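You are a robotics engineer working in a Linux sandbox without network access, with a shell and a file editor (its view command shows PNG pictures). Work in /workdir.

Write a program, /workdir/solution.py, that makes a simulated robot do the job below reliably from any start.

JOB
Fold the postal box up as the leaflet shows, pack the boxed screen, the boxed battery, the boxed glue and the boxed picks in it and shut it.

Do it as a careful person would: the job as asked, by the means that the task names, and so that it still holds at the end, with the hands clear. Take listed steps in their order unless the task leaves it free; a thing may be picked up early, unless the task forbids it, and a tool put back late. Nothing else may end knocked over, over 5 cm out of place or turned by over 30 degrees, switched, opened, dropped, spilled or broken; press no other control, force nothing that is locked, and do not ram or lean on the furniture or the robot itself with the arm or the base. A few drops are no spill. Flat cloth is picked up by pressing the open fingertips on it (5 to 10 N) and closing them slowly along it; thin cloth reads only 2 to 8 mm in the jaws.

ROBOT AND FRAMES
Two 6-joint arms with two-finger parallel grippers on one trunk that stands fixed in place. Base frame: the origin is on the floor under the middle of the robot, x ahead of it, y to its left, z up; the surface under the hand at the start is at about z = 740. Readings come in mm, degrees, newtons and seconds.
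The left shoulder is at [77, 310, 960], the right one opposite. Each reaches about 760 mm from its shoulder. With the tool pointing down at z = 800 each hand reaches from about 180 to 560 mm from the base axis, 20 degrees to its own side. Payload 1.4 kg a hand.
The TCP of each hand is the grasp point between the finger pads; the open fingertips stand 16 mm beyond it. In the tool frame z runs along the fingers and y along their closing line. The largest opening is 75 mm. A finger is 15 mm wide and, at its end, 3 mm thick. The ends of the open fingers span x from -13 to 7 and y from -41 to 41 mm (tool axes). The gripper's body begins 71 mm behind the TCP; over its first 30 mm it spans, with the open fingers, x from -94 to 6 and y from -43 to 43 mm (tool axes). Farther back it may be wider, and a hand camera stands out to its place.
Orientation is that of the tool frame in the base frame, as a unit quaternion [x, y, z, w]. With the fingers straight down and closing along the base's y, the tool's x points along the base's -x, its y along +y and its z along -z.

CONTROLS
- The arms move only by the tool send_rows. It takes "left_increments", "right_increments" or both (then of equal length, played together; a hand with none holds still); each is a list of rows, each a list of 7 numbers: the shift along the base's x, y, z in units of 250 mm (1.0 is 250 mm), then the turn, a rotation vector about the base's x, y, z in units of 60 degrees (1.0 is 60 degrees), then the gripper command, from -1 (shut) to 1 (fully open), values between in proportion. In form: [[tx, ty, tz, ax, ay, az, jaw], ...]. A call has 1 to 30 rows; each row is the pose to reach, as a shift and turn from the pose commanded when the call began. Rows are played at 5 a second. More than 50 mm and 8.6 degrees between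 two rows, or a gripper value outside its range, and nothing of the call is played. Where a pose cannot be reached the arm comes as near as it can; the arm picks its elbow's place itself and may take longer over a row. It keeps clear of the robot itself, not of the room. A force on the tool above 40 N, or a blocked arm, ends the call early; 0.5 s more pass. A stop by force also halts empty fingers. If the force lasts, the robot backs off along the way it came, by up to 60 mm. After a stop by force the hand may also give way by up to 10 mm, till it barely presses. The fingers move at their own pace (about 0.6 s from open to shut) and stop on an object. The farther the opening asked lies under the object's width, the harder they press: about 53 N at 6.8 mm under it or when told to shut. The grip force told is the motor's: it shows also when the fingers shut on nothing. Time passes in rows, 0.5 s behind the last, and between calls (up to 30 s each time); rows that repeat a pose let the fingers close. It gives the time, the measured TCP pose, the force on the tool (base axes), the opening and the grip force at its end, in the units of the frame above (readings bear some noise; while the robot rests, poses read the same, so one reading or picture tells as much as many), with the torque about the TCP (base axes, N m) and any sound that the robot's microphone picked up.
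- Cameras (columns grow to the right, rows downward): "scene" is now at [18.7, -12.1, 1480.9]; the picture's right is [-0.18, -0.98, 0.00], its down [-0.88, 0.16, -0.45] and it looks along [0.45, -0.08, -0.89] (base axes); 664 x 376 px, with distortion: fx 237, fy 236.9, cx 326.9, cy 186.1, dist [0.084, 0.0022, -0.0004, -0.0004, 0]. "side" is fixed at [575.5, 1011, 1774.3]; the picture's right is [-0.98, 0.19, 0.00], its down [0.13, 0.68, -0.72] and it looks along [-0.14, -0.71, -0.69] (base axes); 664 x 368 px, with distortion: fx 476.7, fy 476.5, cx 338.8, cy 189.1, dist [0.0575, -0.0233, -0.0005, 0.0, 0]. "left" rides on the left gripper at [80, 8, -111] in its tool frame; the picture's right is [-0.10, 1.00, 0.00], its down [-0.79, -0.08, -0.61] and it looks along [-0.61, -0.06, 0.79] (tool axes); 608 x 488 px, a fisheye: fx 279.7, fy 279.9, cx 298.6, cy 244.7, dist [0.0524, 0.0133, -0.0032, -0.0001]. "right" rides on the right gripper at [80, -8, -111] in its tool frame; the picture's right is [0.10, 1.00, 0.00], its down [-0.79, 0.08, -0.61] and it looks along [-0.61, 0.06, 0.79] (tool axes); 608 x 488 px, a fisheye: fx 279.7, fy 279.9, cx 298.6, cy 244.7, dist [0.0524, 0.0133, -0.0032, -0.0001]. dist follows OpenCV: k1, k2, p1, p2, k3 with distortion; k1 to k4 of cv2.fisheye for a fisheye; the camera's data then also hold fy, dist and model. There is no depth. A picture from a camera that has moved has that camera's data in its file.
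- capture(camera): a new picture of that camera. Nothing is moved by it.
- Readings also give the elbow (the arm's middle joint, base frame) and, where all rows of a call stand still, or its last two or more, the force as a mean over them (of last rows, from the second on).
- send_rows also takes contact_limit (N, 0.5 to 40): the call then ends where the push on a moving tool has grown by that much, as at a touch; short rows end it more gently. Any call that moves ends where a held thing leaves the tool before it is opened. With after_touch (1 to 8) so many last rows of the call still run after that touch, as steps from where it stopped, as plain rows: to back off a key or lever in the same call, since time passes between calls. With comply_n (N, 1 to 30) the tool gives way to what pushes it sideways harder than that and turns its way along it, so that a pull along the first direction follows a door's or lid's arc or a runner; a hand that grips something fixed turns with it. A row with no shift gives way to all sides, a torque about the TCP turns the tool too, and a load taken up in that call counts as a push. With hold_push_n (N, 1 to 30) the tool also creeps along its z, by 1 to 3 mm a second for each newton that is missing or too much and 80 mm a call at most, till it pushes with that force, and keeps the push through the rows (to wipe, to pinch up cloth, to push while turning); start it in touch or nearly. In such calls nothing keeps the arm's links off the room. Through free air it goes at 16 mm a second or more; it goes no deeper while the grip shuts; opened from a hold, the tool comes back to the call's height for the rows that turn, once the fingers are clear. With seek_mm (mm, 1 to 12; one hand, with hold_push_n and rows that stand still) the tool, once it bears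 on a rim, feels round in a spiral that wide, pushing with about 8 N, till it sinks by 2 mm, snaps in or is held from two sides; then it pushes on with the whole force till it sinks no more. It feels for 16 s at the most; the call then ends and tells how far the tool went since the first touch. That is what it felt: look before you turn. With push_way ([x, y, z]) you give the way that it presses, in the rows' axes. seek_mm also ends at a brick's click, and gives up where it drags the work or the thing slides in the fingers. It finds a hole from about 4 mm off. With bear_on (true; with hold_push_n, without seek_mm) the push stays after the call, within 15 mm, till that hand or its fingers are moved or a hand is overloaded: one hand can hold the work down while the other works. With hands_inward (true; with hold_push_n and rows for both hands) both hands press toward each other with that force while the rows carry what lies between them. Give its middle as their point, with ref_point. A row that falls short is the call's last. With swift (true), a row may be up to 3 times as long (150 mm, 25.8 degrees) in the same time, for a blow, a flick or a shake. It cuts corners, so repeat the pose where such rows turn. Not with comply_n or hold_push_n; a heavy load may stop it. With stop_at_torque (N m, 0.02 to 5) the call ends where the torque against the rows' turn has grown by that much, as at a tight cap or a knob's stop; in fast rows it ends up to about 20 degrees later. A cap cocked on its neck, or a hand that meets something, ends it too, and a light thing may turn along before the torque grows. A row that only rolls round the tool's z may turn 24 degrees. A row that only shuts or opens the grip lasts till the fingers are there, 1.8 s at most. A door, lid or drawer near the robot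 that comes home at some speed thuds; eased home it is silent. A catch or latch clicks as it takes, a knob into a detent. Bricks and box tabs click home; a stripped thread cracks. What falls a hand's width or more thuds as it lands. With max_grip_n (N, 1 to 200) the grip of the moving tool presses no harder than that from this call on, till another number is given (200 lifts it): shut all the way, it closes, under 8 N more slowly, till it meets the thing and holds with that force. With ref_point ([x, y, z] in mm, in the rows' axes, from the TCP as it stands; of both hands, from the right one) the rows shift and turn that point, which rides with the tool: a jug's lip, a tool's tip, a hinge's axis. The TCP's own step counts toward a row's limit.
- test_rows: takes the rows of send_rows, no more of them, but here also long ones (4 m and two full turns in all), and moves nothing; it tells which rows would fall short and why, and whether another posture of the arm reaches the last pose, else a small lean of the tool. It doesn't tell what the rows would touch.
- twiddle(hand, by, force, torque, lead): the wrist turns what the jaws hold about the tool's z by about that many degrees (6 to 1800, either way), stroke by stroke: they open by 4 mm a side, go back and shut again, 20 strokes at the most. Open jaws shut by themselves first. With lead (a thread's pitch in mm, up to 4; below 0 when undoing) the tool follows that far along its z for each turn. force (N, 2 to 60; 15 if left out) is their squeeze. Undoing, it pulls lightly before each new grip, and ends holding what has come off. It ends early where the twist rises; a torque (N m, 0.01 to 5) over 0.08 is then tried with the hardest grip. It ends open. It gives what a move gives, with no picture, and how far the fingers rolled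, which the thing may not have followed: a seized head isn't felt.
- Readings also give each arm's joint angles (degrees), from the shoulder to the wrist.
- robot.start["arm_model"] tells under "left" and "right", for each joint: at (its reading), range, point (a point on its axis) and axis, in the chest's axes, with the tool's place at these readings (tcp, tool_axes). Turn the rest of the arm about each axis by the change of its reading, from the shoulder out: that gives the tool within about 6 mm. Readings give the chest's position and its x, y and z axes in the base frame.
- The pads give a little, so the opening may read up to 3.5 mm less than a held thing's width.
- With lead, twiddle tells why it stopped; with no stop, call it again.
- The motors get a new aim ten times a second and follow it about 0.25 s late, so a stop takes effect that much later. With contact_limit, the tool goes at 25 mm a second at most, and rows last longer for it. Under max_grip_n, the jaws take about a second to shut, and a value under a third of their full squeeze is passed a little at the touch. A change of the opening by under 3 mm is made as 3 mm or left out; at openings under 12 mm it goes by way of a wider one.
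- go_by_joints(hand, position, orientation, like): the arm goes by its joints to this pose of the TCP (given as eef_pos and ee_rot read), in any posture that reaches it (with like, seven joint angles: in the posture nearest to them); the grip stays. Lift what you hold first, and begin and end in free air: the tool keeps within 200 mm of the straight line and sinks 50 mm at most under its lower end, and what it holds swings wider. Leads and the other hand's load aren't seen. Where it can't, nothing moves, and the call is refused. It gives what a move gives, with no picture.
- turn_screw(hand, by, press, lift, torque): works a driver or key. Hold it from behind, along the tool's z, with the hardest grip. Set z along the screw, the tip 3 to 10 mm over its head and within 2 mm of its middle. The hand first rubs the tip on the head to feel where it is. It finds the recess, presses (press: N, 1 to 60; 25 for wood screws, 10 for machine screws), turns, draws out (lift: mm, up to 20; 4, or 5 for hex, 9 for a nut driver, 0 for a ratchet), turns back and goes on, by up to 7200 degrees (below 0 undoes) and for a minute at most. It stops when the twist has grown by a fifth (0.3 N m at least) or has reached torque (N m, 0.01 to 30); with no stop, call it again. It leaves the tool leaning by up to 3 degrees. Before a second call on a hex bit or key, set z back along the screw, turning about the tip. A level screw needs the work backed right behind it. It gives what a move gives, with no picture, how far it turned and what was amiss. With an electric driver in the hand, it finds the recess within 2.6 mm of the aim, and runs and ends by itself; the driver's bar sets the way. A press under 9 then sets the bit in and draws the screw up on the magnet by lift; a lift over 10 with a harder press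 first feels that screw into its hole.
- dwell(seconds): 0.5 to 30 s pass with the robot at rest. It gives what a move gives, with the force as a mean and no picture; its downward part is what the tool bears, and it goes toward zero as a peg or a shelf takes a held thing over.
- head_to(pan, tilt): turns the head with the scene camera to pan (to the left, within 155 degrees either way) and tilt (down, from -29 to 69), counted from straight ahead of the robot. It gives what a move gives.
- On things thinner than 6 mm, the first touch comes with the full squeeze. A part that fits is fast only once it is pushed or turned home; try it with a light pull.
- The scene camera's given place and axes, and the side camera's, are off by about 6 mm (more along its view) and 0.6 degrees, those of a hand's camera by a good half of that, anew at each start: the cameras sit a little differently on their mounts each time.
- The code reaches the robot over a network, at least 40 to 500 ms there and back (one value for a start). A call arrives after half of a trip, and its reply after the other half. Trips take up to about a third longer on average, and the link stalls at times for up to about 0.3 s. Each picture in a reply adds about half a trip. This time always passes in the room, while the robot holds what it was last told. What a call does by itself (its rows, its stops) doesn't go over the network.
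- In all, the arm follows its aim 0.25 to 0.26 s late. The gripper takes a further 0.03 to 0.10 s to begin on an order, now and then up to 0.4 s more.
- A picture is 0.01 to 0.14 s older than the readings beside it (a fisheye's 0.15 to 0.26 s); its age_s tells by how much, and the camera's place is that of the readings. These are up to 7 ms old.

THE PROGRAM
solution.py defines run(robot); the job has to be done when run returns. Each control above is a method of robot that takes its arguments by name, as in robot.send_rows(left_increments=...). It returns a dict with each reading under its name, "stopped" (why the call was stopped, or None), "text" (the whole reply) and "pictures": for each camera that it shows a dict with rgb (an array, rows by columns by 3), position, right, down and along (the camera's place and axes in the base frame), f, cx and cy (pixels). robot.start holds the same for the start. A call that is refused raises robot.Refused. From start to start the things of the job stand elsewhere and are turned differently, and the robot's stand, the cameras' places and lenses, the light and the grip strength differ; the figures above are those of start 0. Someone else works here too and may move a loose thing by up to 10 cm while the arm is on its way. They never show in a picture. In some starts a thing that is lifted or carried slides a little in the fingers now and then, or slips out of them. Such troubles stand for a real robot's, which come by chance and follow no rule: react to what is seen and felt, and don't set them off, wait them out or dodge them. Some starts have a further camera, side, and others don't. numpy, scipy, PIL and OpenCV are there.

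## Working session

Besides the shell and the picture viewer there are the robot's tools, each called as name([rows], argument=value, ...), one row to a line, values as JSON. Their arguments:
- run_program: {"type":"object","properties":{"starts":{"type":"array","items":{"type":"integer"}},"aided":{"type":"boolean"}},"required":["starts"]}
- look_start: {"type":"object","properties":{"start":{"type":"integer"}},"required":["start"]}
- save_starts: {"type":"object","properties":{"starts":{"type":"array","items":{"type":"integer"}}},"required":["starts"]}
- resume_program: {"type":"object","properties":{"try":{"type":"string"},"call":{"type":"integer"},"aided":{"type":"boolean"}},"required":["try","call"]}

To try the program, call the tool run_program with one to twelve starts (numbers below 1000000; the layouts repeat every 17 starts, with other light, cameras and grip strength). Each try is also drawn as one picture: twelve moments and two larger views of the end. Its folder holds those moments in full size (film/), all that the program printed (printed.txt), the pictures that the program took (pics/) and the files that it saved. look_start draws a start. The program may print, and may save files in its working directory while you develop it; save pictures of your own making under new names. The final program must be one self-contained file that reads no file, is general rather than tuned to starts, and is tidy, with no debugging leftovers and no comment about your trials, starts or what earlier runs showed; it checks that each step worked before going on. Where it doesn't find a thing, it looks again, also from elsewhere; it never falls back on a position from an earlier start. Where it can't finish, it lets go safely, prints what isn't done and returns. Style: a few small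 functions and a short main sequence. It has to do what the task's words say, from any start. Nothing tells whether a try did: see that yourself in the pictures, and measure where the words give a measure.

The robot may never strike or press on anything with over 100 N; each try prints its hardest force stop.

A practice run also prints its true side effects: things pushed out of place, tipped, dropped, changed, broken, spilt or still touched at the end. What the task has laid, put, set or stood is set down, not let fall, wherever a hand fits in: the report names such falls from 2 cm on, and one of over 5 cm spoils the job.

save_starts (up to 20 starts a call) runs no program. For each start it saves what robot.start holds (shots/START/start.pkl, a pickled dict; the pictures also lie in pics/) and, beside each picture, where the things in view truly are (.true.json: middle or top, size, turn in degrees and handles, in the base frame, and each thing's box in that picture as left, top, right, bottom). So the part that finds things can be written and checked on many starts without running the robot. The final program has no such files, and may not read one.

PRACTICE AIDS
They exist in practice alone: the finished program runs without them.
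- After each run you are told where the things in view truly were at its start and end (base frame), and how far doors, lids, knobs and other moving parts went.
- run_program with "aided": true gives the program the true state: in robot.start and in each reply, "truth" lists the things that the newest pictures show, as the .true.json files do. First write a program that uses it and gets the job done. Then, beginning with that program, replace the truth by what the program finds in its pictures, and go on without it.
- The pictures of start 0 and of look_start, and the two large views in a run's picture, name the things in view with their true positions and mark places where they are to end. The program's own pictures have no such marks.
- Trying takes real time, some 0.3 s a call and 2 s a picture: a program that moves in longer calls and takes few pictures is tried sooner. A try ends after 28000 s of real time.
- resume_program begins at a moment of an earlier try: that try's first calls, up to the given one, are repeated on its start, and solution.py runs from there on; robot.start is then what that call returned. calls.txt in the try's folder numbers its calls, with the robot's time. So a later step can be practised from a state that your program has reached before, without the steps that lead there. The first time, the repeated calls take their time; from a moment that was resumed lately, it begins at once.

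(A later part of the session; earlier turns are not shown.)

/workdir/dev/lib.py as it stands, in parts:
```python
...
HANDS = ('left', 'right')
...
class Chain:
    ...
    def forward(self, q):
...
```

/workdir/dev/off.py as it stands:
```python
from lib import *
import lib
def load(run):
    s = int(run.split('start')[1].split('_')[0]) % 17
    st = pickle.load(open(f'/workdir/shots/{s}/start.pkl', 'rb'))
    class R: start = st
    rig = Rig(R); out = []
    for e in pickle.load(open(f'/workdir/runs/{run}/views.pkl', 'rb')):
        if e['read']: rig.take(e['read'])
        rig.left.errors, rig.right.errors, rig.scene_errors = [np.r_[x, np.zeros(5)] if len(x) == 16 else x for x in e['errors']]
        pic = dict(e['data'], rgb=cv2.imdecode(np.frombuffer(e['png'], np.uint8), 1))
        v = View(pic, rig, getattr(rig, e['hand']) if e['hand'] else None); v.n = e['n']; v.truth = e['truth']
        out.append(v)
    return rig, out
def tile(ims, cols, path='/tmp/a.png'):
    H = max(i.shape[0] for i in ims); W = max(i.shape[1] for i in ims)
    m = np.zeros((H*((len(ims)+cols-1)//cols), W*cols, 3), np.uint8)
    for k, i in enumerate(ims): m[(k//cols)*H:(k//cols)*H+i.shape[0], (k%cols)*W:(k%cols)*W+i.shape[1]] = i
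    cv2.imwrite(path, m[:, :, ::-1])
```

```bash
cd /workdir/dev; ./lg; python3 - <<'EOF'
from off import *
import glob,os
np.set_printoptions(precision=2)
d=max(glob.glob('/workdir/runs/*'), key=os.path.getmtime)
D=pickle.load(open(d+'/D.pkl','rb')); rig,_=load('008_start3')
for h in HANDS:
    E=[];T=[]
    for hh,qc,q,F,M in D:
        if hh!=h: continue
        p,R,pts,ax=getattr(rig,h).chain.forward(q)
        T.append(-(np.cross(ax,p-pts)@F/1000+ax@M)); E.append(np.radians(qc-q))
    E=np.array(E);T=np.array(T)
    print(h,'kp',(E*T).sum(0)/(E*E).sum(0),'res',np.std(T-E*(E*T).sum(0)/(E*E).sum(0),0),'T',np.abs(T).max(0))
EOF
```

```text
009_start3
   [40] stopped: stopped in row 5 (left hand): the force 
left touch [0.3 0.6 0.5] [ 0.  -0.4  2. ]
   [42] stopped: stopped in row 3 (left hand): the force on the tool passed its limit at 45 N (the readings are from after the stop); the commanded pose is now the measured one
   [42] stops so far 1, the hardest at 45 N
   [42] stopped in row 3 (left hand) the force on the tool passed its limit at 45 N (the readings are from after the stop); the commanded pose is now the measured one
   [43] stopped: stopped in row 3 (left hand): the force on the tool passed its limit at 46 N (the readings are from after the stop); the commanded pose is now the measured one
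   [43] stops so far 2, the hardest at 46 N
   [43] stopped in row 3 (left hand) the force on the tool passed its limit at 46 N (the readings are from after the stop); the commanded pose is now the measured one
   [44] stopped: stopped in row 3 (left hand): the force on the tool passed its limit at 46 N (the readings are from after the stop); the commanded pose is now the measured one
   [44] stops so far 3, the hardest at 46 N
   [44] stopped in row 3 (left hand) the force on the tool passed its limit at 46 N (the readings are from after the stop); the commanded pose is now the measured one
   [45] stopped: stopped in row 3 (left hand): the force on the tool passed its limit at 44 N (the readings are from after the stop); the commanded pose is now the measured one
   [45] stops so far 4, the hardest at 46 N
   [45] stopped in row 3 (left hand) the force on the tool passed its limit at 44 N (the readings are from after the stop); the commanded pose is now the measured one
   [46] stopped: stopped in row 3 (left hand): the force on the tool passed its limit at 46 N (the readings are from after the stop); the commanded pose is now the measured one
   [46] stops so far 5, the hardest at 46 N
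   [46] stopped in row 3 (left hand) the force on the tool passed its limit at 46 N (the readings are from after the stop); the commanded pose is now the measured one
   [47] stopped: stopped in row 2 (left hand): the force on the tool passed its limit at 51 N (the readings are from after the stop); the commanded pose is now the measured one
   [47] stops so far 6, the hardest at 51 N
   [47] stopped in row 2 (left hand) the force on the tool passed its limit at 51 N (the readings are from after the stop); the commanded pose is now the measured one
Traceback (most recent call last):
  File "solution.py", line 561, in run
    main(tap, thaw(state))
    ~~~~^^^^^^^^^^^^^^^^^^
  File "solution.py", line 586, in main
    D.append((arm.hand, arm.chain.inverse(*arm.aim), arm.chain.inverse(*arm.motors), rep[arm.hand + '_mean force'], rep[arm.hand + '_wrist_torque']))
                                                                                     ~~~^^^^^^^^^^^^^^^^^^^^^^^^^^
KeyError: 'left_mean force'Traceback (most recent call last):
  File "<stdin>", line 5, in <module>
FileNotFoundError: [Errno 2] No such file or directory: '/workdir/runs/009_start3/D.pkl'
```

```bash
cd /workdir && ls . dev runs && cat dev/PARTS && wc -l dev/*.py
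```

```text
.:
dev
pics
runs
shots
solution.py
start0

dev:
PARTS
base0.py
build.py
cam0.py
d_dev.py
devbot.py
e1.py
e2.py
e3.py
e4.py
errm.py
errm2.py
errm3.py
fit0.py
kin0.py
lg
lib.py
mont.py
off.py
p_arm.py
p_blank.py
p_kin.py
tips0.py
vw.py

runs:
002_start3
003_start2
003_start3
004_start3
005_start3
006_start3
007_start3
008_start3
009_start3
p_kin.py p_arm.py p_blank.py
   39 dev/base0.py
   14 dev/build.py
   25 dev/cam0.py
   99 dev/d_dev.py
   40 dev/devbot.py
   18 dev/e1.py
   32 dev/e2.py
   26 dev/e3.py
   17 dev/e4.py
   36 dev/errm.py
   27 dev/errm2.py
   31 dev/errm3.py
   73 dev/fit0.py
   32 dev/kin0.py
  574 dev/lib.py
   14 dev/mont.py
   19 dev/off.py
  198 dev/p_arm.py
  181 dev/p_blank.py
   96 dev/p_kin.py
   25 dev/tips0.py
   23 dev/vw.py
 1639 total
```

```bash
cd /workdir/dev && cat p_kin.py p_arm.py
```

```text
import functools

import numpy as np
import cv2
from scipy.optimize import least_squares
from scipy.spatial.transform import Rotation

# ---------------------------------------------------------------- geometry

X, Y, Z = np.eye(3)
DOWN = np.diag([-1.0, 1.0, -1.0])
HANDS = ('left', 'right')


def vec(*a):
    return np.array(a, float)


def unit(v):
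    return v / np.linalg.norm(v)


def sin(a):
    return np.sin(np.radians(a))


def cos(a):
    return np.cos(np.radians(a))


def angle(y, x):
    return np.degrees(np.arctan2(y, x))


def wrap(a):
    return (a + 180) % 360 - 180


def rot(v):
    """Rotation matrix of a rotation vector in degrees."""
    return cv2.Rodrigues(np.radians(np.asarray(v, float)))[0]


def rotvec(R):
    return Rotation.from_matrix(R).as_rotvec(degrees=True)


class Chain:
    """Forward and inverse kinematics of one arm, from the robot's own arm model."""
    JOINTS = [0, 1, 3, 4, 5, 6]
    HOME = vec(0, 0, 90, 90, 90, 0)

    def __init__(self, start, hand):
        m = start['arm_model'][hand]
        C, o = np.array(start['chest axes']).T, np.array(start['chest position'])
        self.at = np.array(m['at'])[self.JOINTS]
        self.limits = np.array(m['range'])[self.JOINTS]
        self.points = np.array(m['point'])[self.JOINTS] @ C.T + o
        self.axes = np.array([unit(C @ m['axis'][j]) for j in self.JOINTS])
        self.tcp = C @ m['tcp'] + o
        self.tool = rot(rotvec(C @ np.array(m['tool_axes']).T))
        self.tcp, self.tool, self.points, self.axes = self.forward(self.HOME)
        self.at = self.HOME

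    def forward(self, q):
        R, t, points, axes = np.eye(3), np.zeros(3), [], []
        for a, c, d in zip(self.axes, self.points, q - self.at):
            points.append(R @ c + t)
            axes.append(R @ a)
            Q = rot(a * d)
            t, R = t + R @ (c - Q @ c), R @ Q
        return R @ self.tcp + t, R @ self.tool, np.array(points), np.array(axes)

    def inverse(self, p, R):
        """Joint angles of the elbow-up posture, or None out of reach."""
        base, shoulder, elbow, wrist, bend = self.points[:5]
        knot = vec(wrist[0], wrist[1], bend[2])
        w = p + R @ self.tool.T @ (knot - self.tcp) - base
        azimuth = angle(w[1], w[0])
        R = rot(-Z * azimuth) @ R
        pitch = angle(-R[2, 2], R[0, 2])
        side = np.degrees(np.arcsin(np.clip(R[1, 2], -1, 1)))
        rest = (rot(Y * (pitch - 90)) @ rot(X * side) @ DOWN).T @ R
        link = wrist[2] - bend[2]
        r = np.hypot(w[0], w[1]) - link * cos(pitch) - (shoulder - base)[0]
        z = w[2] + link * sin(pitch) - (shoulder - base)[2]
        upper, fore = (elbow - shoulder)[2], np.hypot(*(wrist - elbow)[[0, 2]])
        c = (r * r + z * z - upper ** 2 - fore ** 2) / (2 * upper * fore)
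        if abs(c) > 0.985:
            return None
        knee = np.degrees(np.arccos(c))
        lift = angle(r, z) - angle(fore * sin(knee), upper + fore * c)
        knee += angle(*(wrist - elbow)[[2, 0]])
        signs = np.sign([self.axes[0, 2], 1, 1, 1, self.axes[4, 0], -self.axes[5, 2]])
        turn = vec(azimuth, lift, knee - 90, pitch - lift - knee, side, angle(rest[1, 0], rest[0, 0]))
        return self.HOME + signs * turn


# ---------------------------------------------------------------- the arms

TIP = vec(0, 0, 16)
WRIST = vec(-44, 0, -166.3)


class Halt(Exception):
    """The job can't go on."""


class Arm:
    """One arm. Its poses are those of the fingertips, with the arm's estimated errors taken out."""
    # joint zeros (6), give under the arm's weight (4), camera shift (3) and turn (3), base shift (3) and tilt (2)
    PRIOR = np.r_[np.zeros(6), 0.05, 0.05, 0.5, 0.5, np.zeros(11)]
    SPREAD = np.r_[[2.0] * 6, 0.02, 0.02, 0.15, 0.15, [3.0] * 3, [0.35] * 3, [6.0] * 3, 1, 1]

    def __init__(self, start, hand):
        self.hand, self.side = hand, 1 if hand == 'left' else -1
        self.chain = Chain(start, hand)
        self.errors = self.PRIOR.copy()
        self.opening = 75.0
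        self.read(start)
        self.aim = self.motors

    def read(self, reply):
        h = self.hand
        self.motors = np.array(reply[h + '_eef_pos']), Rotation.from_quat(reply[h + '_ee_rot']).as_matrix()
        self.joints = np.array(reply[h + '_joint angles'])[Chain.JOINTS]
        self.force = np.array(reply[h + '_contact_force'])
        self.width = reply[h + '_width']

    def weight_torques(self, q):
        p, R, points, axes = self.chain.forward(q)
        wrist = p + R @ WRIST
        masses = [(1, (points[1] + points[2]) / 2, 1.4), (2, (points[2] + points[3]) / 2, 1.0),
                  (3, (points[3] + wrist) / 2, 0.45), (4, wrist + 20 * R[:, 2], 0.4), (5, wrist + 80 * R[:, 2], 0.7)]
        lever = [sum(m * (c - points[j]) for k, c, m in masses if k >= j) for j in range(6)]
        return (np.cross(lever, -0.00981 * Z) * axes).sum(1)

    def joint_errors(self, q, errors):
        return errors[:6] + np.r_[0, errors[6:10], 0] * self.weight_torques(q)

    def mounting(self, errors):
        """How the arm's base truly stands: a turn and a shift."""
        T, base = rot([errors[19], errors[20], 0]), self.chain.points[0]
        return T, base - T @ base + errors[16:19]

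    def true_pose(self, motors, q, errors=None):
        errors = self.errors if errors is None else errors
        p0, R0 = self.chain.forward(q)[:2]
        p1, R1 = self.chain.forward(q + self.joint_errors(q, errors))[:2]
        R, (T, t) = R1 @ R0.T @ motors[1], self.mounting(errors)
        return T @ (motors[0] + p1 - p0 + R @ TIP) + t, T @ R

    @property
    def pose(self):
        return self.true_pose(self.motors, self.joints)

    @property
    def goal(self):
        """The pose last asked for."""
        q = self.chain.inverse(*self.aim)
        return self.true_pose(self.aim, self.joints if q is None else q)

    def joints_for(self, p, R):
        T, t = self.mounting(self.errors)
        q = self.chain.inverse(T.T @ (p - R @ TIP - t), T.T @ R)
        return None if q is None else q - self.joint_errors(q, self.errors)

    def margin(self, p, R):
        """Degrees that the pose leaves to the nearest joint limit; negative if out of reach."""
        q = self.joints_for(p, R)
        return -99.0 if q is None else np.minimum(q - self.chain.limits[:, 0], self.chain.limits[:, 1] - q).min()

    def motor_pose(self, p, R):
        if self.margin(p, R) < 0.3:
            raise Halt(f'the {self.hand} hand cannot reach {np.round(p)}')
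        return self.chain.forward(self.joints_for(p, R))[:2]

    def rows(self, poses):
        rows, (p0, R0) = [], self.aim
        for p, R, opening in poses:
            p, R = self.motor_pose(p, R)
            rows.append([float(v) for v in np.r_[(p - p0) / 250, rotvec(R @ R0.T) / 60, opening / 37.5 - 1]])
        return rows


def blend(a, b, t):
    return a[0] + (b[0] - a[0]) * t, rot(rotvec(b[1] @ a[1].T) * t) @ a[1]


class Rig:
    """Both arms and the cameras."""

    def __init__(self, robot):
        self.robot = robot
        self.left, self.right = self.arms = [Arm(robot.start, h) for h in HANDS]
        self.scene_errors = np.zeros(6)

    def take(self, reply):
        for arm in self.arms:
            arm.read(reply)
        return reply

    def move(self, ways, step=35.0, rest=0, **options):
        """Lead each arm in ways through its list of (place, turn[, opening]); return why it stopped early, if so."""
        tracks = {arm: [] for arm in ways}
        at = {arm: arm.goal for arm in ways}
        for k in range(max(map(len, ways.values()))):
            to = {arm: way[min(k, len(way) - 1)] for arm, way in ways.items()}
            turns = {a: np.linalg.norm(rotvec(to[a][1] @ at[a][1].T)) for a in ways}
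            n = max(max(np.linalg.norm(to[a][0] - at[a][0]) / step, turns[a] / min(7.5, step)) for a in ways)
            n = max(1, int(np.ceil(n)))
            for arm in ways:
                was = arm.opening
                arm.opening = to[arm][2] if len(to[arm]) > 2 else was
                tracks[arm] += [(*blend(at[arm], to[arm], i / n), was + (arm.opening - was) * i / n)
                                for i in range(1, n + 1)]
            at = to
        tracks = {arm: t + t[-1:] * rest for arm, t in tracks.items()}
        total = len(tracks[next(iter(ways))])
        size = int(np.ceil(total / np.ceil(total / 30)))
        for k in range(0, total, size):
            stopped = self.play({arm: t[k:k + size] for arm, t in tracks.items()}, options)
            if stopped:
                return stopped
        return None

    def play(self, tracks, options):
        rows = {arm.hand + '_increments': arm.rows(t) for arm, t in tracks.items()}
        reply = self.take(self.robot.send_rows(**rows, **options))
        short = any('out of reach' in key for key in reply)
        for arm, t in tracks.items():
            arm.aim = arm.motors if reply['stopped'] or short else arm.motor_pose(*t[-1][:2])
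        if short:
            raise Halt('an arm is in the way of the robot itself')
        return reply['stopped']

    def settle(self, arm, p, R, within=1.0, tries=3):
        """Bring the hand to a pose in free air, making up for what its joints' friction leaves."""
        self.move({arm: [(p, R)]})
        for _ in range(tries):
            miss = p - arm.pose[0]
            if np.linalg.norm(miss) < within:
                break
            self.move({arm: [(arm.goal[0] + 0.8 * miss, R)]})

    def look(self, arm=None):
        name = arm.hand if arm else 'scene'
        return View(self.robot.capture(camera=name)['pictures'][name], self, arm)


# ---------------------------------------------------------------- the cameras

class View:
    """A picture with its camera's place."""

    def __init__(self, picture, rig, arm):
        self.data, self.rgb, self.arm = picture, picture['rgb'], arm
        self.given = np.array(picture['position']), np.array([picture[k] for k in ('right', 'down', 'along')]).T
        if arm:
            self.motors, self.joints, self.width = arm.motors, arm.joints, arm.width
        self.place, self.axes = self.camera(arm.errors if arm else rig.scene_errors)

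    def camera(self, errors):
        place, axes = self.given
        if not self.arm:
            return place + errors[:3], rot(errors[3:]) @ axes
        p0, R0 = self.motors
        p, R = self.arm.true_pose(self.motors, self.joints, errors)
        return p + R @ (R0.T @ (place - p0) - TIP + errors[10:13]), R @ rot(errors[13:16]) @ R0.T @ axes

    def project(self, points, camera=None):
        place, axes = camera or (self.place, self.axes)
        x, y, z = np.moveaxis((points - place) @ axes, -1, 0)
        c, k = self.data, self.data['dist']
        if c['model'] == 'fisheye':
            r = np.hypot(x, y) + 1e-9
            t = np.arctan2(r, z)
            s = t * np.polyval([k[3], k[2], k[1], k[0], 1], t * t) / r
            u, v = x * s, y * s
        else:
            x, y = x / z, y / z
            r2 = x * x + y * y
            s = np.polyval([k[4], k[1], k[0], 1], r2)
            u = x * s + 2 * k[2] * x * y + k[3] * (r2 + 2 * x * x)
            v = y * s + 2 * k[3] * x * y + k[2] * (r2 + 2 * y * y)
        return np.stack([c['cx'] + c['f'] * u, c['cy'] + c['fy'] * v], -1)

    def sample(self, image, points):
        uv = self.project(points).astype(np.float32)
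        return cv2.remap(image, uv[..., 0], uv[..., 1], cv2.INTER_LINEAR)

    def from_above(self, x, y, z):
        """The picture laid onto the level plane z, with rows along x and columns along y."""
        return self.sample(self.rgb, np.stack(np.broadcast_arrays(x[:, None], y[None], z), -1)).astype(np.float32)
```

```bash
cd /workdir/dev && cat p_blank.py d_dev.py build.py e3.py e4.py vw.py lg off.py
```

```text
# ---------------------------------------------------------------- finding the blank

TABLE = 740.0
CARD = 3.0
# half of the flat blank's outline in its own frame: x across, y toward the lid, origin in the floor's middle
OUTLINE = np.array([
    (0, -182.5), (37, -182.5), (37, -185.5), (69, -185.5), (69, -182.5), (96, -182.5), (99.2, -129), (101, -129),
    (103, -138), (138, -138), (147.7, -119), (148.2, -79), (150, -79), (150, 78), (148.2, 78), (148.2, 115.5),
    (138.4, 134), (103, 134), (99, 135.5), (110, 140), (120.7, 150.2), (130, 164.5), (138.1, 182), (138.1, 262),
    (99, 276.8), (97, 283), (93.6, 283), (81.3, 324), (0, 324)])


def placed(points, spot):
    """Points of the box's frame in the base frame; spot is the floor's x, y and turn."""
    return points @ rot(Z * spot[2]).T + vec(spot[0], spot[1], TABLE)


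def outline_samples(step=6.0):
    points, normals = [], []
    for a, b in zip(OUTLINE, OUTLINE[1:]):
        length = np.linalg.norm(b - a)
        t = (b - a) / length
        for d in np.arange(3, length - 2.9, step) if length > 10 else []:
            for s in (1, -1):
                points.append([s * (a[0] + t[0] * d), a[1] + t[1] * d, CARD])
                normals.append([s * t[1], -t[0], 0])
    return np.array(points), np.array(normals)


def card_map(rgb, wood):
    """1 where the picture is bright and bluer than the table, 0 on the table."""
    rgb = rgb + 1
    tint = np.log(rgb[..., 2] / rgb[..., 0]) - np.log(wood[2] / wood[0])
    return np.clip((tint - 0.1) / 0.15, 0, 1) * (rgb[..., 2] > wood[2])


def search_blank(view):
    """The blank's rough spot and how well it matches."""
    res = 4.0
    x, y = np.arange(-60, 900, res), np.arange(-640, 640, res)
    top = view.from_above(x, y, TABLE + CARD)
    near = top[(x > 300) & (x < 600)].reshape(-1, 3) + 1
    warmth = near[:, 0] / near[:, 2] * (near[:, 1] > np.median(near[:, 1]) * 0.7)
    wood = np.median(near[warmth > np.percentile(warmth, 60)], 0)
    card = card_map(top, wood).astype(np.float32)
    shape = np.vstack([OUTLINE, OUTLINE[::-1] * [-1, 1]]) - [0, 70]
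    best = (-1, None)
    for turn in range(0, 360, 4):
        inside = np.zeros((151, 151), np.uint8)
        corners = shape @ rot(Z * turn)[:2, :2].T / res + 75
        cv2.fillPoly(inside, [np.round(corners[:, ::-1]).astype(np.int32)], 1)
        rim = cv2.dilate(inside, np.ones((9, 9))) - inside
        score = cv2.matchTemplate(card, (inside / inside.sum() - rim / rim.sum()).astype(np.float32), cv2.TM_CCORR)
        i, j = np.unravel_index(score.argmax(), score.shape)
        if score[i, j] > best[0]:
            best = score[i, j], vec(x[i + 75] + 70 * sin(turn), y[j + 75] - 70 * cos(turn), wrap(turn))
    return best


def find_edges(view, points, normals, reach, camera=None):
    """Where the card's bright face ends near each outline point: the points found, their pixels and normals."""
    rgb = view.rgb.astype(np.float32)
    blue = cv2.GaussianBlur(rgb[..., 2], (0, 0), 0.7)
    light = cv2.GaussianBlur(rgb.max(2), (0, 0), 1.5)
    dark = cv2.morphologyEx((light < 0.42 * np.percentile(light, 90)).astype(np.uint8), cv2.MORPH_OPEN, np.ones((4, 4)))
    blue[cv2.dilate(dark, np.ones((9, 9))) > 0] = np.nan
    uv = view.project(points, camera)
    along = view.project(points + np.cross(normals, Z), camera) - uv
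    n = along[:, ::-1] * [-1, 1] / np.linalg.norm(along, axis=1)[:, None]
    n *= np.sign(((view.project(points + normals, camera) - uv) * n).sum(1))[:, None]
    s = np.arange(-reach - 1, reach + 1.01, 0.5)
    line = (uv[:, None] + s[:, None] * n[:, None]).astype(np.float32)
    profile = cv2.remap(blue, line[..., 0], line[..., 1], cv2.INTER_LINEAR, borderValue=np.nan)
    drop = np.nan_to_num(profile[:, :-2] - profile[:, 2:])
    i, k = np.arange(len(uv)), drop[:, 1:-1].argmax(1) + 1
    a, b, c = drop[i, k - 1], drop[i, k], drop[i, k + 1]
    ok = (b > 5) & (a > 0) & (c > 0) & (b >= a) & (b >= c)
    shift = s[k + 1] + 0.25 * (a - c) / np.minimum(a - 2 * b + c, -1e-6)
    return ok, (uv + shift[:, None] * n)[ok], n[ok]


def match_outline(view, spot, reaches):
    """Fit the camera's place to the flat blank at spot; return the outline points seen, their pixels and normals."""
    points, normals = outline_samples()
    world, facing, x = placed(points, spot), normals @ rot(Z * spot[2]).T, np.zeros(6)
    camera = lambda x: (view.place + x[:3], rot(x[3:]) @ view.axes)
    for reach in reaches:
        ok, uv, n = find_edges(view, world, facing, reach, camera(x))
        miss = lambda x: ((view.project(world[ok], camera(x)) - uv) * n).sum(1)
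        x = least_squares(lambda x: np.r_[miss(x), x[:3] / 30, x[3:] / 6], x, loss='cauchy', f_scale=reach / 5).x
    good = np.abs(miss(x)) < 1.0
    return points[ok][good], uv[good], n[good]


def fit_spot(view, spot):
    points, uv, n = match_outline(view, spot, (6, 4, 3, 2))
    return least_squares(lambda s: ((view.project(placed(points, s)) - uv) * n).sum(1), spot).x


def find_fingertips(views):
    """Pixels of the two fingertips in pictures that one camera took with its fingers open."""
    grey = np.max([v.rgb.astype(np.float32).mean(2) for v in views], 0)
    found = []
    for u0, v0 in ((226, 210), (372, 210)):
        patch = cv2.resize(grey[v0 - 30:v0 + 25, u0 - 28:u0 + 28], None, fx=4, fy=4, interpolation=cv2.INTER_CUBIC)
        labels = cv2.connectedComponents((patch < np.percentile(patch, [4, 55]).mean()).astype(np.uint8))[1]
        v, u = np.nonzero(labels == np.bincount(labels[-1][labels[-1] > 0], minlength=1).argmax())
        found.append((u0 - 28.4 + u[v <= v.min() + 8].mean() / 4, v0 - 30.5 + v.min() / 4))
    return np.array(found)


def calibrate(rig, spot, views):
    """Fit the errors of both arms and of the scene camera, and the blank's spot, to pictures of the blank."""
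    opened = [[v for v in views if v.arm is arm and v.width > 70] for arm in rig.arms]
    tips = [(vs[0], find_fingertips(vs)) for vs in opened]
    x = prior = np.r_[Arm.PRIOR, Arm.PRIOR, np.zeros(6), spot]
    spread = np.r_[Arm.SPREAD, Arm.SPREAD, [7.0] * 3, [0.6] * 3, 30, 30, 10]
    share = {rig.left: slice(0, 21), rig.right: slice(21, 42), None: slice(42, 48)}
    camera = functools.cache(lambda view, errors: view.camera(np.array(errors)))

    def edge_misses(x, view, points, uv, n):
        return ((view.project(placed(points, x[48:]), camera(view, tuple(x[share[view.arm]]))) - uv) * n).sum(1)

    def misses(x):
        out = [(x - prior) / spread]
        out += [edge_misses(x, *s) * w * np.sqrt((10 if s[0].arm else 60) / len(s[1])) for s, w in zip(seen, trust)]
        for v, uv in tips:
            p, R = v.arm.true_pose(v.motors, v.joints, x[share[v.arm]])
            ends = p + np.array([[5.5, -38.8, 0], [5.5, 38.8, 0]]) @ R.T
            out.append((v.project(ends, v.camera(x[share[v.arm]])) - uv).ravel() / 0.7)
        return np.concatenate(out)

    for reaches in ((26, 16, 8, 4, 3), (8, 4, 3), (4, 3)):
        seen = [(v, *match_outline(v, x[48:], reaches if v.arm else (5, 3, 2))) for v in views]
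        seen = [s for s in seen if len(s[1]) > 50]
        trust = np.ones(len(seen))
        for _ in range(3):
            x = least_squares(misses, x, x_scale=spread, max_nfev=4).x
            scatter = np.array([np.sqrt(np.mean(edge_misses(x, *s) ** 2)) for s in seen])
            trust = 1 / np.sqrt(1 + (scatter / 1.5) ** 4)
        rig.left.errors, rig.right.errors, rig.scene_errors = x[:21], x[21:42], x[42:48]
        for v in views:
            v.place, v.axes = v.camera(x[share[v.arm]])
    return x[48:], scatter


def tool(heading, lean=0.0, toward=0.0):
    """Fingers down with the hand's camera looking along heading, then leaned so that they point toward a heading."""
    return rot(lean * vec(sin(toward), -cos(toward), 0)) @ rot(Z * heading) @ DOWN


def parked(arm):
    return vec(270, 470 * arm.side, 990), tool(20 * arm.side)


def survey(rig, arm, spot):
    """Pictures of the blank by one hand's camera from several postures."""
    s, views = arm.side, []
    x = np.clip(spot[0] - 30, 330, 400)
    for dx, y, z, heading, lean, toward, opening in (
            (-80, 230, 900, -50, 10, -50, 75), (0, 60, 850, -130, 30, -40, 75), (60, -60, 840, -140, 15, -60, 75),
            (70, -40, 830, -30, 15, -20, 0), (-30, -60, 820, 40, 20, -90, 0), (-30, 70, 820, -10, 12, 170, 0),
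            (-110, 60, 830, 0, 20, 0, 0), (90, 170, 840, -110, 20, -110, 75)):
        rig.move({arm: [(vec(x + dx, y * s, z), tool(heading * s, lean, toward * s), opening)]}, rest=2)
        views.append(rig.look(arm))
    rig.move({arm: [(vec(300, 300 * s, 950), tool(0)), parked(arm)]})
    return views


def find_blank(rig):
    rig.move({arm: [parked(arm)] for arm in rig.arms})
    rig.take(rig.robot.head_to(pan=0, tilt=60))
    scene = rig.look()
    score, spot = search_blank(scene)
    spot = fit_spot(scene, spot)
    views = [scene] + survey(rig, rig.left, spot) + survey(rig, rig.right, spot)
    result = calibrate(rig, spot, views)
    print('blank', score, spot, result, '\n', rig.left.errors, '\n', rig.right.errors, '\n', rig.scene_errors)
    return result[0]


# ================================================================ development harness
import sys, pickle, base64, traceback, time
np.set_printoptions(precision=1, suppress=True, linewidth=220)
SHORT = {'back wall': 'B', 'lid': 'L', 'right lid wing': 'Wr', 'left lid wing': 'Wl', 'right back ear': 'EBr', 'left back ear': 'EBl', 'lid flap': 'FL',
         'right side': 'Sr', 'left side': 'Sl', 'front wall': 'F', 'right front ear': 'EFr', 'left front ear': 'EFl', 'wall top': 'T', 'inner wall': 'I'}

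class Tap:
    """Counts and logs the calls."""
    def __init__(self, robot, n=0):
        self.r, self.n, self.start, self.Refused = robot, n, robot.start, robot.Refused
        self.views = []; self.truth = None; self.last = None
    def __getattr__(self, name):
        def call(**kw):
            rep = getattr(self.r, name)(**kw); self.n += 1
            if name == 'capture': self.truth = rep.get('truth')
            elif name != 'test_rows':
                self.last = rep
                if rep.get('stopped'): print(f'   [{self.n}] stopped:', rep['stopped'][:40] if 'as was asked' in rep['stopped'] else rep['stopped'][:250])
                for k in rep:
                    if k not in self.start and k not in ('truth', 'taken') and 'joints allow' not in k and 'mean force' not in k: print(f'   [{self.n}]', k, str(rep[k])[:250])
            return rep
        return call

def truth_line(truth):
    if not truth: return ''
    a = {SHORT[t['name'][11:]]: t['now'] for t in truth if 'now' in t}
    b = [f"box {t['centre']} {t['yaw']:.0f} t{t['tilt']:.0f}" for t in truth if t['name'] == 'postal box']
    return ' '.join(b) + ' ' + ' '.join(f'{k}={a[k]:.0f}' for k in sorted(a) if abs(a[k]) > 0.6)

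_look = Rig.look
def look(self, arm=None):
    v = _look(self, arm)
    if isinstance(self.robot, Tap):
        ok, buf = cv2.imencode('.png', v.rgb)
        self.robot.views.append(dict(n=self.robot.n, hand=arm.hand if arm else None, png=buf.tobytes(), data={k: x for k, x in v.data.items() if k != 'rgb'},
                                 place=v.place, axes=v.axes, truth=self.robot.truth, read=self.robot.last and {k: x for k, x in self.robot.last.items() if k not in ('pictures', 'truth', 'text')},
                                 errors=[a.errors for a in self.arms] + [self.scene_errors]))
    return v
Rig.look = look

def snap(rig, tag, *arms, side=False):
    """Pictures for the log, with the truth."""
    seen = {}
    if side:
        try: rig.robot.capture(camera='side'); seen.update({t['name']: t for t in rig.robot.truth or []})
        except rig.robot.Refused: pass
    for a in arms or [None]:
        rig.look(a); seen.update({t['name']: t for t in rig.robot.truth or []})
    print(f'[{rig.robot.n}] {tag}:', truth_line(list(seen.values())))
    return seen

def mark(rig, name, state):
    robot = rig.robot; rig.robot = None
    open(f'ck_{name}.pkl', 'wb').write(pickle.dumps((robot.n, freeze(state))))
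    rig.robot = robot
    print(f'[{robot.n}] checkpoint {name}')

def freeze(o, memo=None):
    memo = {} if memo is None else memo
    if id(o) in memo: return memo[id(o)]
    if type(o).__name__ in ('Rig', 'Arm', 'Chain', 'Job', 'Box'):
        d = memo[id(o)] = {'__cls__': type(o).__name__}
        d.update({k: freeze(v, memo) for k, v in o.__dict__.items()}); return d
    if type(o).__name__ == 'View': return None
    if isinstance(o, (list, tuple)): return type(o)(freeze(v, memo) for v in o)
    if isinstance(o, dict): return {k: freeze(v, memo) for k, v in o.items()}
    return o

def thaw(o, memo=None):
    memo = {} if memo is None else memo
    if id(o) in memo: return memo[id(o)]
    if isinstance(o, dict) and '__cls__' in o:
        x = memo[id(o)] = object.__new__(globals()[o['__cls__']])
        x.__dict__.update({k: thaw(v, memo) for k, v in o.items() if k != '__cls__'}); return x
    if isinstance(o, (list, tuple)): return type(o)(thaw(v, memo) for v in o)
    if isinstance(o, dict): return {k: thaw(v, memo) for k, v in o.items()}
    return o

def run(robot):
    old = sys.stdout; sys.stdout = open('log.txt', 'w')
    n, state = (0, None) if not CHECKPOINT else pickle.loads(base64.b64decode(CHECKPOINT))
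    tap = Tap(robot, n)
    try:
        main(tap, thaw(state))
    except Exception:
        traceback.print_exc(file=sys.stdout)
    finally:
        sys.stdout.close(); sys.stdout = old
        pickle.dump(tap.views, open('views.pkl', 'wb'))

def touch(rig, arm, p, R, push=2.0):
    rig.move({arm: [(p + Z * 25, R), (p + Z * 7, R)]})
    rig.move({arm: [(p - Z * 10, R)]}, step=2.5, contact_limit=3.5)
    print(arm.hand, 'touch', arm.pose[0] - p, arm.force)
    q = arm.pose[0]
    rig.move({arm: [(vec(p[0], p[1], q[2] - push / 1.4), R)]})
    return q[2]
#!/usr/bin/env python3
"""build.py exp.py [run_dir checkpoint_name] -> ../solution.py"""
import sys, base64, pickle, os
os.chdir('/workdir/dev')
parts = [p for p in open('PARTS').read().split()]
src = ''.join(open(p).read() for p in parts) + open('d_dev.py').read() + '\n' + open(sys.argv[1]).read()
ck = ''
if len(sys.argv) > 2:
    raw = open(f'/workdir/runs/{sys.argv[2]}/ck_{sys.argv[3]}.pkl', 'rb').read()
    ck = base64.b64encode(raw).decode(); print('resume try', sys.argv[2], 'call', pickle.loads(raw)[0])
src += f'\nCHECKPOINT = {ck!r}\n'
compile(src, 'solution.py', 'exec')
open('/workdir/solution.py', 'w').write(src)
open('/workdir/dev/lib.py', 'w').write(''.join(open(p).read() for p in parts) + open('d_dev.py').read())
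def main(robot, state):
    rig = Rig(robot)
    spot = find_blank(rig)
    mark(rig, 'cal', (rig, spot))
    L, Rr = rig.arms
    B = lambda *p: placed(vec(*p), spot)
    Rh = tool(60, 20, 110)
    Rl = tool(-90, 5, 0)
    v = -50
    rig.move({L: [(vec(300, 250, 900), tool(-45), 0), (B(150, v, 40), Rl)], Rr: [(vec(330, -250, 900), tool(45), 0), (B(-40, 40, 50), Rh)]})
    touch(rig, Rr, B(-40, 40, 3), Rh, 12)
    z = touch(rig, L, B(158, v, 0), Rl, 1) - TABLE
    mark(rig, 'ready', (rig, spot, z))
    for u, h in ((152, z - 0.5), (149, z - 0.5), (147, z + 1), (146, z + 4), (143, z + 10), (138, z + 18), (125, 30), (108, 38)):
        rig.move({L: [(B(u, v, h), Rl)]}, step=4)
        print(u, round(h), L.pose[0] - L.goal[0], L.force, Rr.force, end=' ')
        snap(rig, 'lift', L)
    for u, h in ((101, 38), (90, 36), (80, 32), (72, 25)):
        rig.move({L: [(B(u, v, h), Rl)]}, step=8)
        print(u, h, L.pose[0] - L.goal[0], L.force, Rr.force, end=' ')
        snap(rig, 'in', L)
        rig.move({L: [(B(101, v, 38), Rl), (B(150, v, 38), Rl)]}, step=10)
        snap(rig, 'out', L)
    for t in (2, 10, 30):
        robot.dwell(seconds=t); snap(rig, 'wait', L)
    snap(rig, 'end', None, side=True)
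def main(robot, state):
    rig, spot = state; rig.robot = robot
    L, Rr = rig.arms
    D = []
    for arm, p, R in ((L, vec(300, 250, 740), tool(-60, 10, -30)), (Rr, vec(440, -385, 740), tool(60, 25, 70))):
        rig.move({arm: [(vec(300, 280 * arm.side, 900), tool(-45 * arm.side), 0), (p + Z * 40, R)]})
        touch(rig, arm, p, R, 1)
        for d, r in (((0, 0, -10), 0), ((12, 0, -12), 0), ((-12, 0, -12), 0), ((0, 12, -12), 0), ((0, -12, -12), 0), ((0, 0, -15), 4), ((0, 0, -15), -4), ((0, 0, -10), 0)):
            rig.move({arm: [(p + d, rot(Z * r) @ R)]}, rest=4)
            rep = robot.last
            D.append((arm.hand, arm.chain.inverse(*arm.aim), arm.chain.inverse(*arm.motors), rep[arm.hand + '_mean force'], rep[arm.hand + '_wrist_torque']))
        other = Rr if arm is L else L
        print('before', arm.force)
        for k in range(2):
            rig.move({other: [(other.goal[0] + Z * 10, other.goal[1])]}, rest=3); print('other moved', arm.force, arm.pose[0] - arm.goal[0])
        rig.move({arm: [(p + Z * 40, R)]}); print('up', arm.pose[0] - arm.goal[0])
    pickle.dump(D, open('D.pkl', 'wb'))
#!/usr/bin/env python3
"""vw.py run cols scale [crop x0,y0,x1,y1|-] n1 n2 ... : pictures by call number (ranges a-b)"""
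import sys, pickle, cv2, numpy as np, os, glob
run = sys.argv[1]
if run == '.': run = os.path.basename(max(glob.glob('/workdir/runs/*'), key=os.path.getmtime))
cols, sc, crop = int(sys.argv[2]), float(sys.argv[3]), sys.argv[4]
V = pickle.load(open(f'/workdir/runs/{run}/views.pkl', 'rb')); ims = []
for a in sys.argv[5:]:
    only = None
    if a[0] in 'slr': only, a = a[0], a[1:]
    lo, hi = (list(map(int, a.split('-'))) * 2)[:2]
    for e in V:
        if lo <= e['n'] <= hi and (not only or (e['hand'] or 's')[0] == only):
            im = cv2.imdecode(np.frombuffer(e['png'], np.uint8), 1)[:, :, ::-1]
            if crop != '-': x0, y0, x1, y1 = map(int, crop.split(',')); im = im[y0:y1, x0:x1]
            s = sc
            if crop == '-' and not e['hand']: im = im[40:290, 180:490]; s = sc * 1.95
            im = cv2.resize(np.ascontiguousarray(im), None, fx=s, fy=s, interpolation=cv2.INTER_CUBIC if s > 1 else cv2.INTER_AREA)
            cv2.putText(im, f"{e['n']} {e['hand'] or ''}", (4, 16), 0, 0.55, (0, 0, 255), 2); ims.append(im)
H = max(i.shape[0] for i in ims); W = max(i.shape[1] for i in ims)
m = np.zeros((H*((len(ims)+cols-1)//cols), W*cols, 3), np.uint8)
for k, i in enumerate(ims): m[(k//cols)*H:(k//cols)*H+i.shape[0], (k%cols)*W:(k%cols)*W+i.shape[1]] = i
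cv2.imwrite('/tmp/a.png', m); print(len(ims), m.shape)
#!/bin/bash
cd /workdir/runs; d=${1:-$(ls -dt * | head -1)}; echo $d; grep -v 'the force on the tool changed by' $d/log.txt | grep -v '^blank\|^ \[' | cut -c1-${W:-260}
from lib import *
import lib
def load(run):
    s = int(run.split('start')[1].split('_')[0]) % 17
    st = pickle.load(open(f'/workdir/shots/{s}/start.pkl', 'rb'))
    class R: start = st
    rig = Rig(R); out = []
    for e in pickle.load(open(f'/workdir/runs/{run}/views.pkl', 'rb')):
        if e['read']: rig.take(e['read'])
        rig.left.errors, rig.right.errors, rig.scene_errors = [np.r_[x, np.zeros(5)] if len(x) == 16 else x for x in e['errors']]
        pic = dict(e['data'], rgb=cv2.imdecode(np.frombuffer(e['png'], np.uint8), 1))
        v = View(pic, rig, getattr(rig, e['hand']) if e['hand'] else None); v.n = e['n']; v.truth = e['truth']
        out.append(v)
    return rig, out
def tile(ims, cols, path='/tmp/a.png'):
    H = max(i.shape[0] for i in ims); W = max(i.shape[1] for i in ims)
    m = np.zeros((H*((len(ims)+cols-1)//cols), W*cols, 3), np.uint8)
    for k, i in enumerate(ims): m[(k//cols)*H:(k//cols)*H+i.shape[0], (k%cols)*W:(k%cols)*W+i.shape[1]] = i
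    cv2.imwrite(path, m[:, :, ::-1])
```

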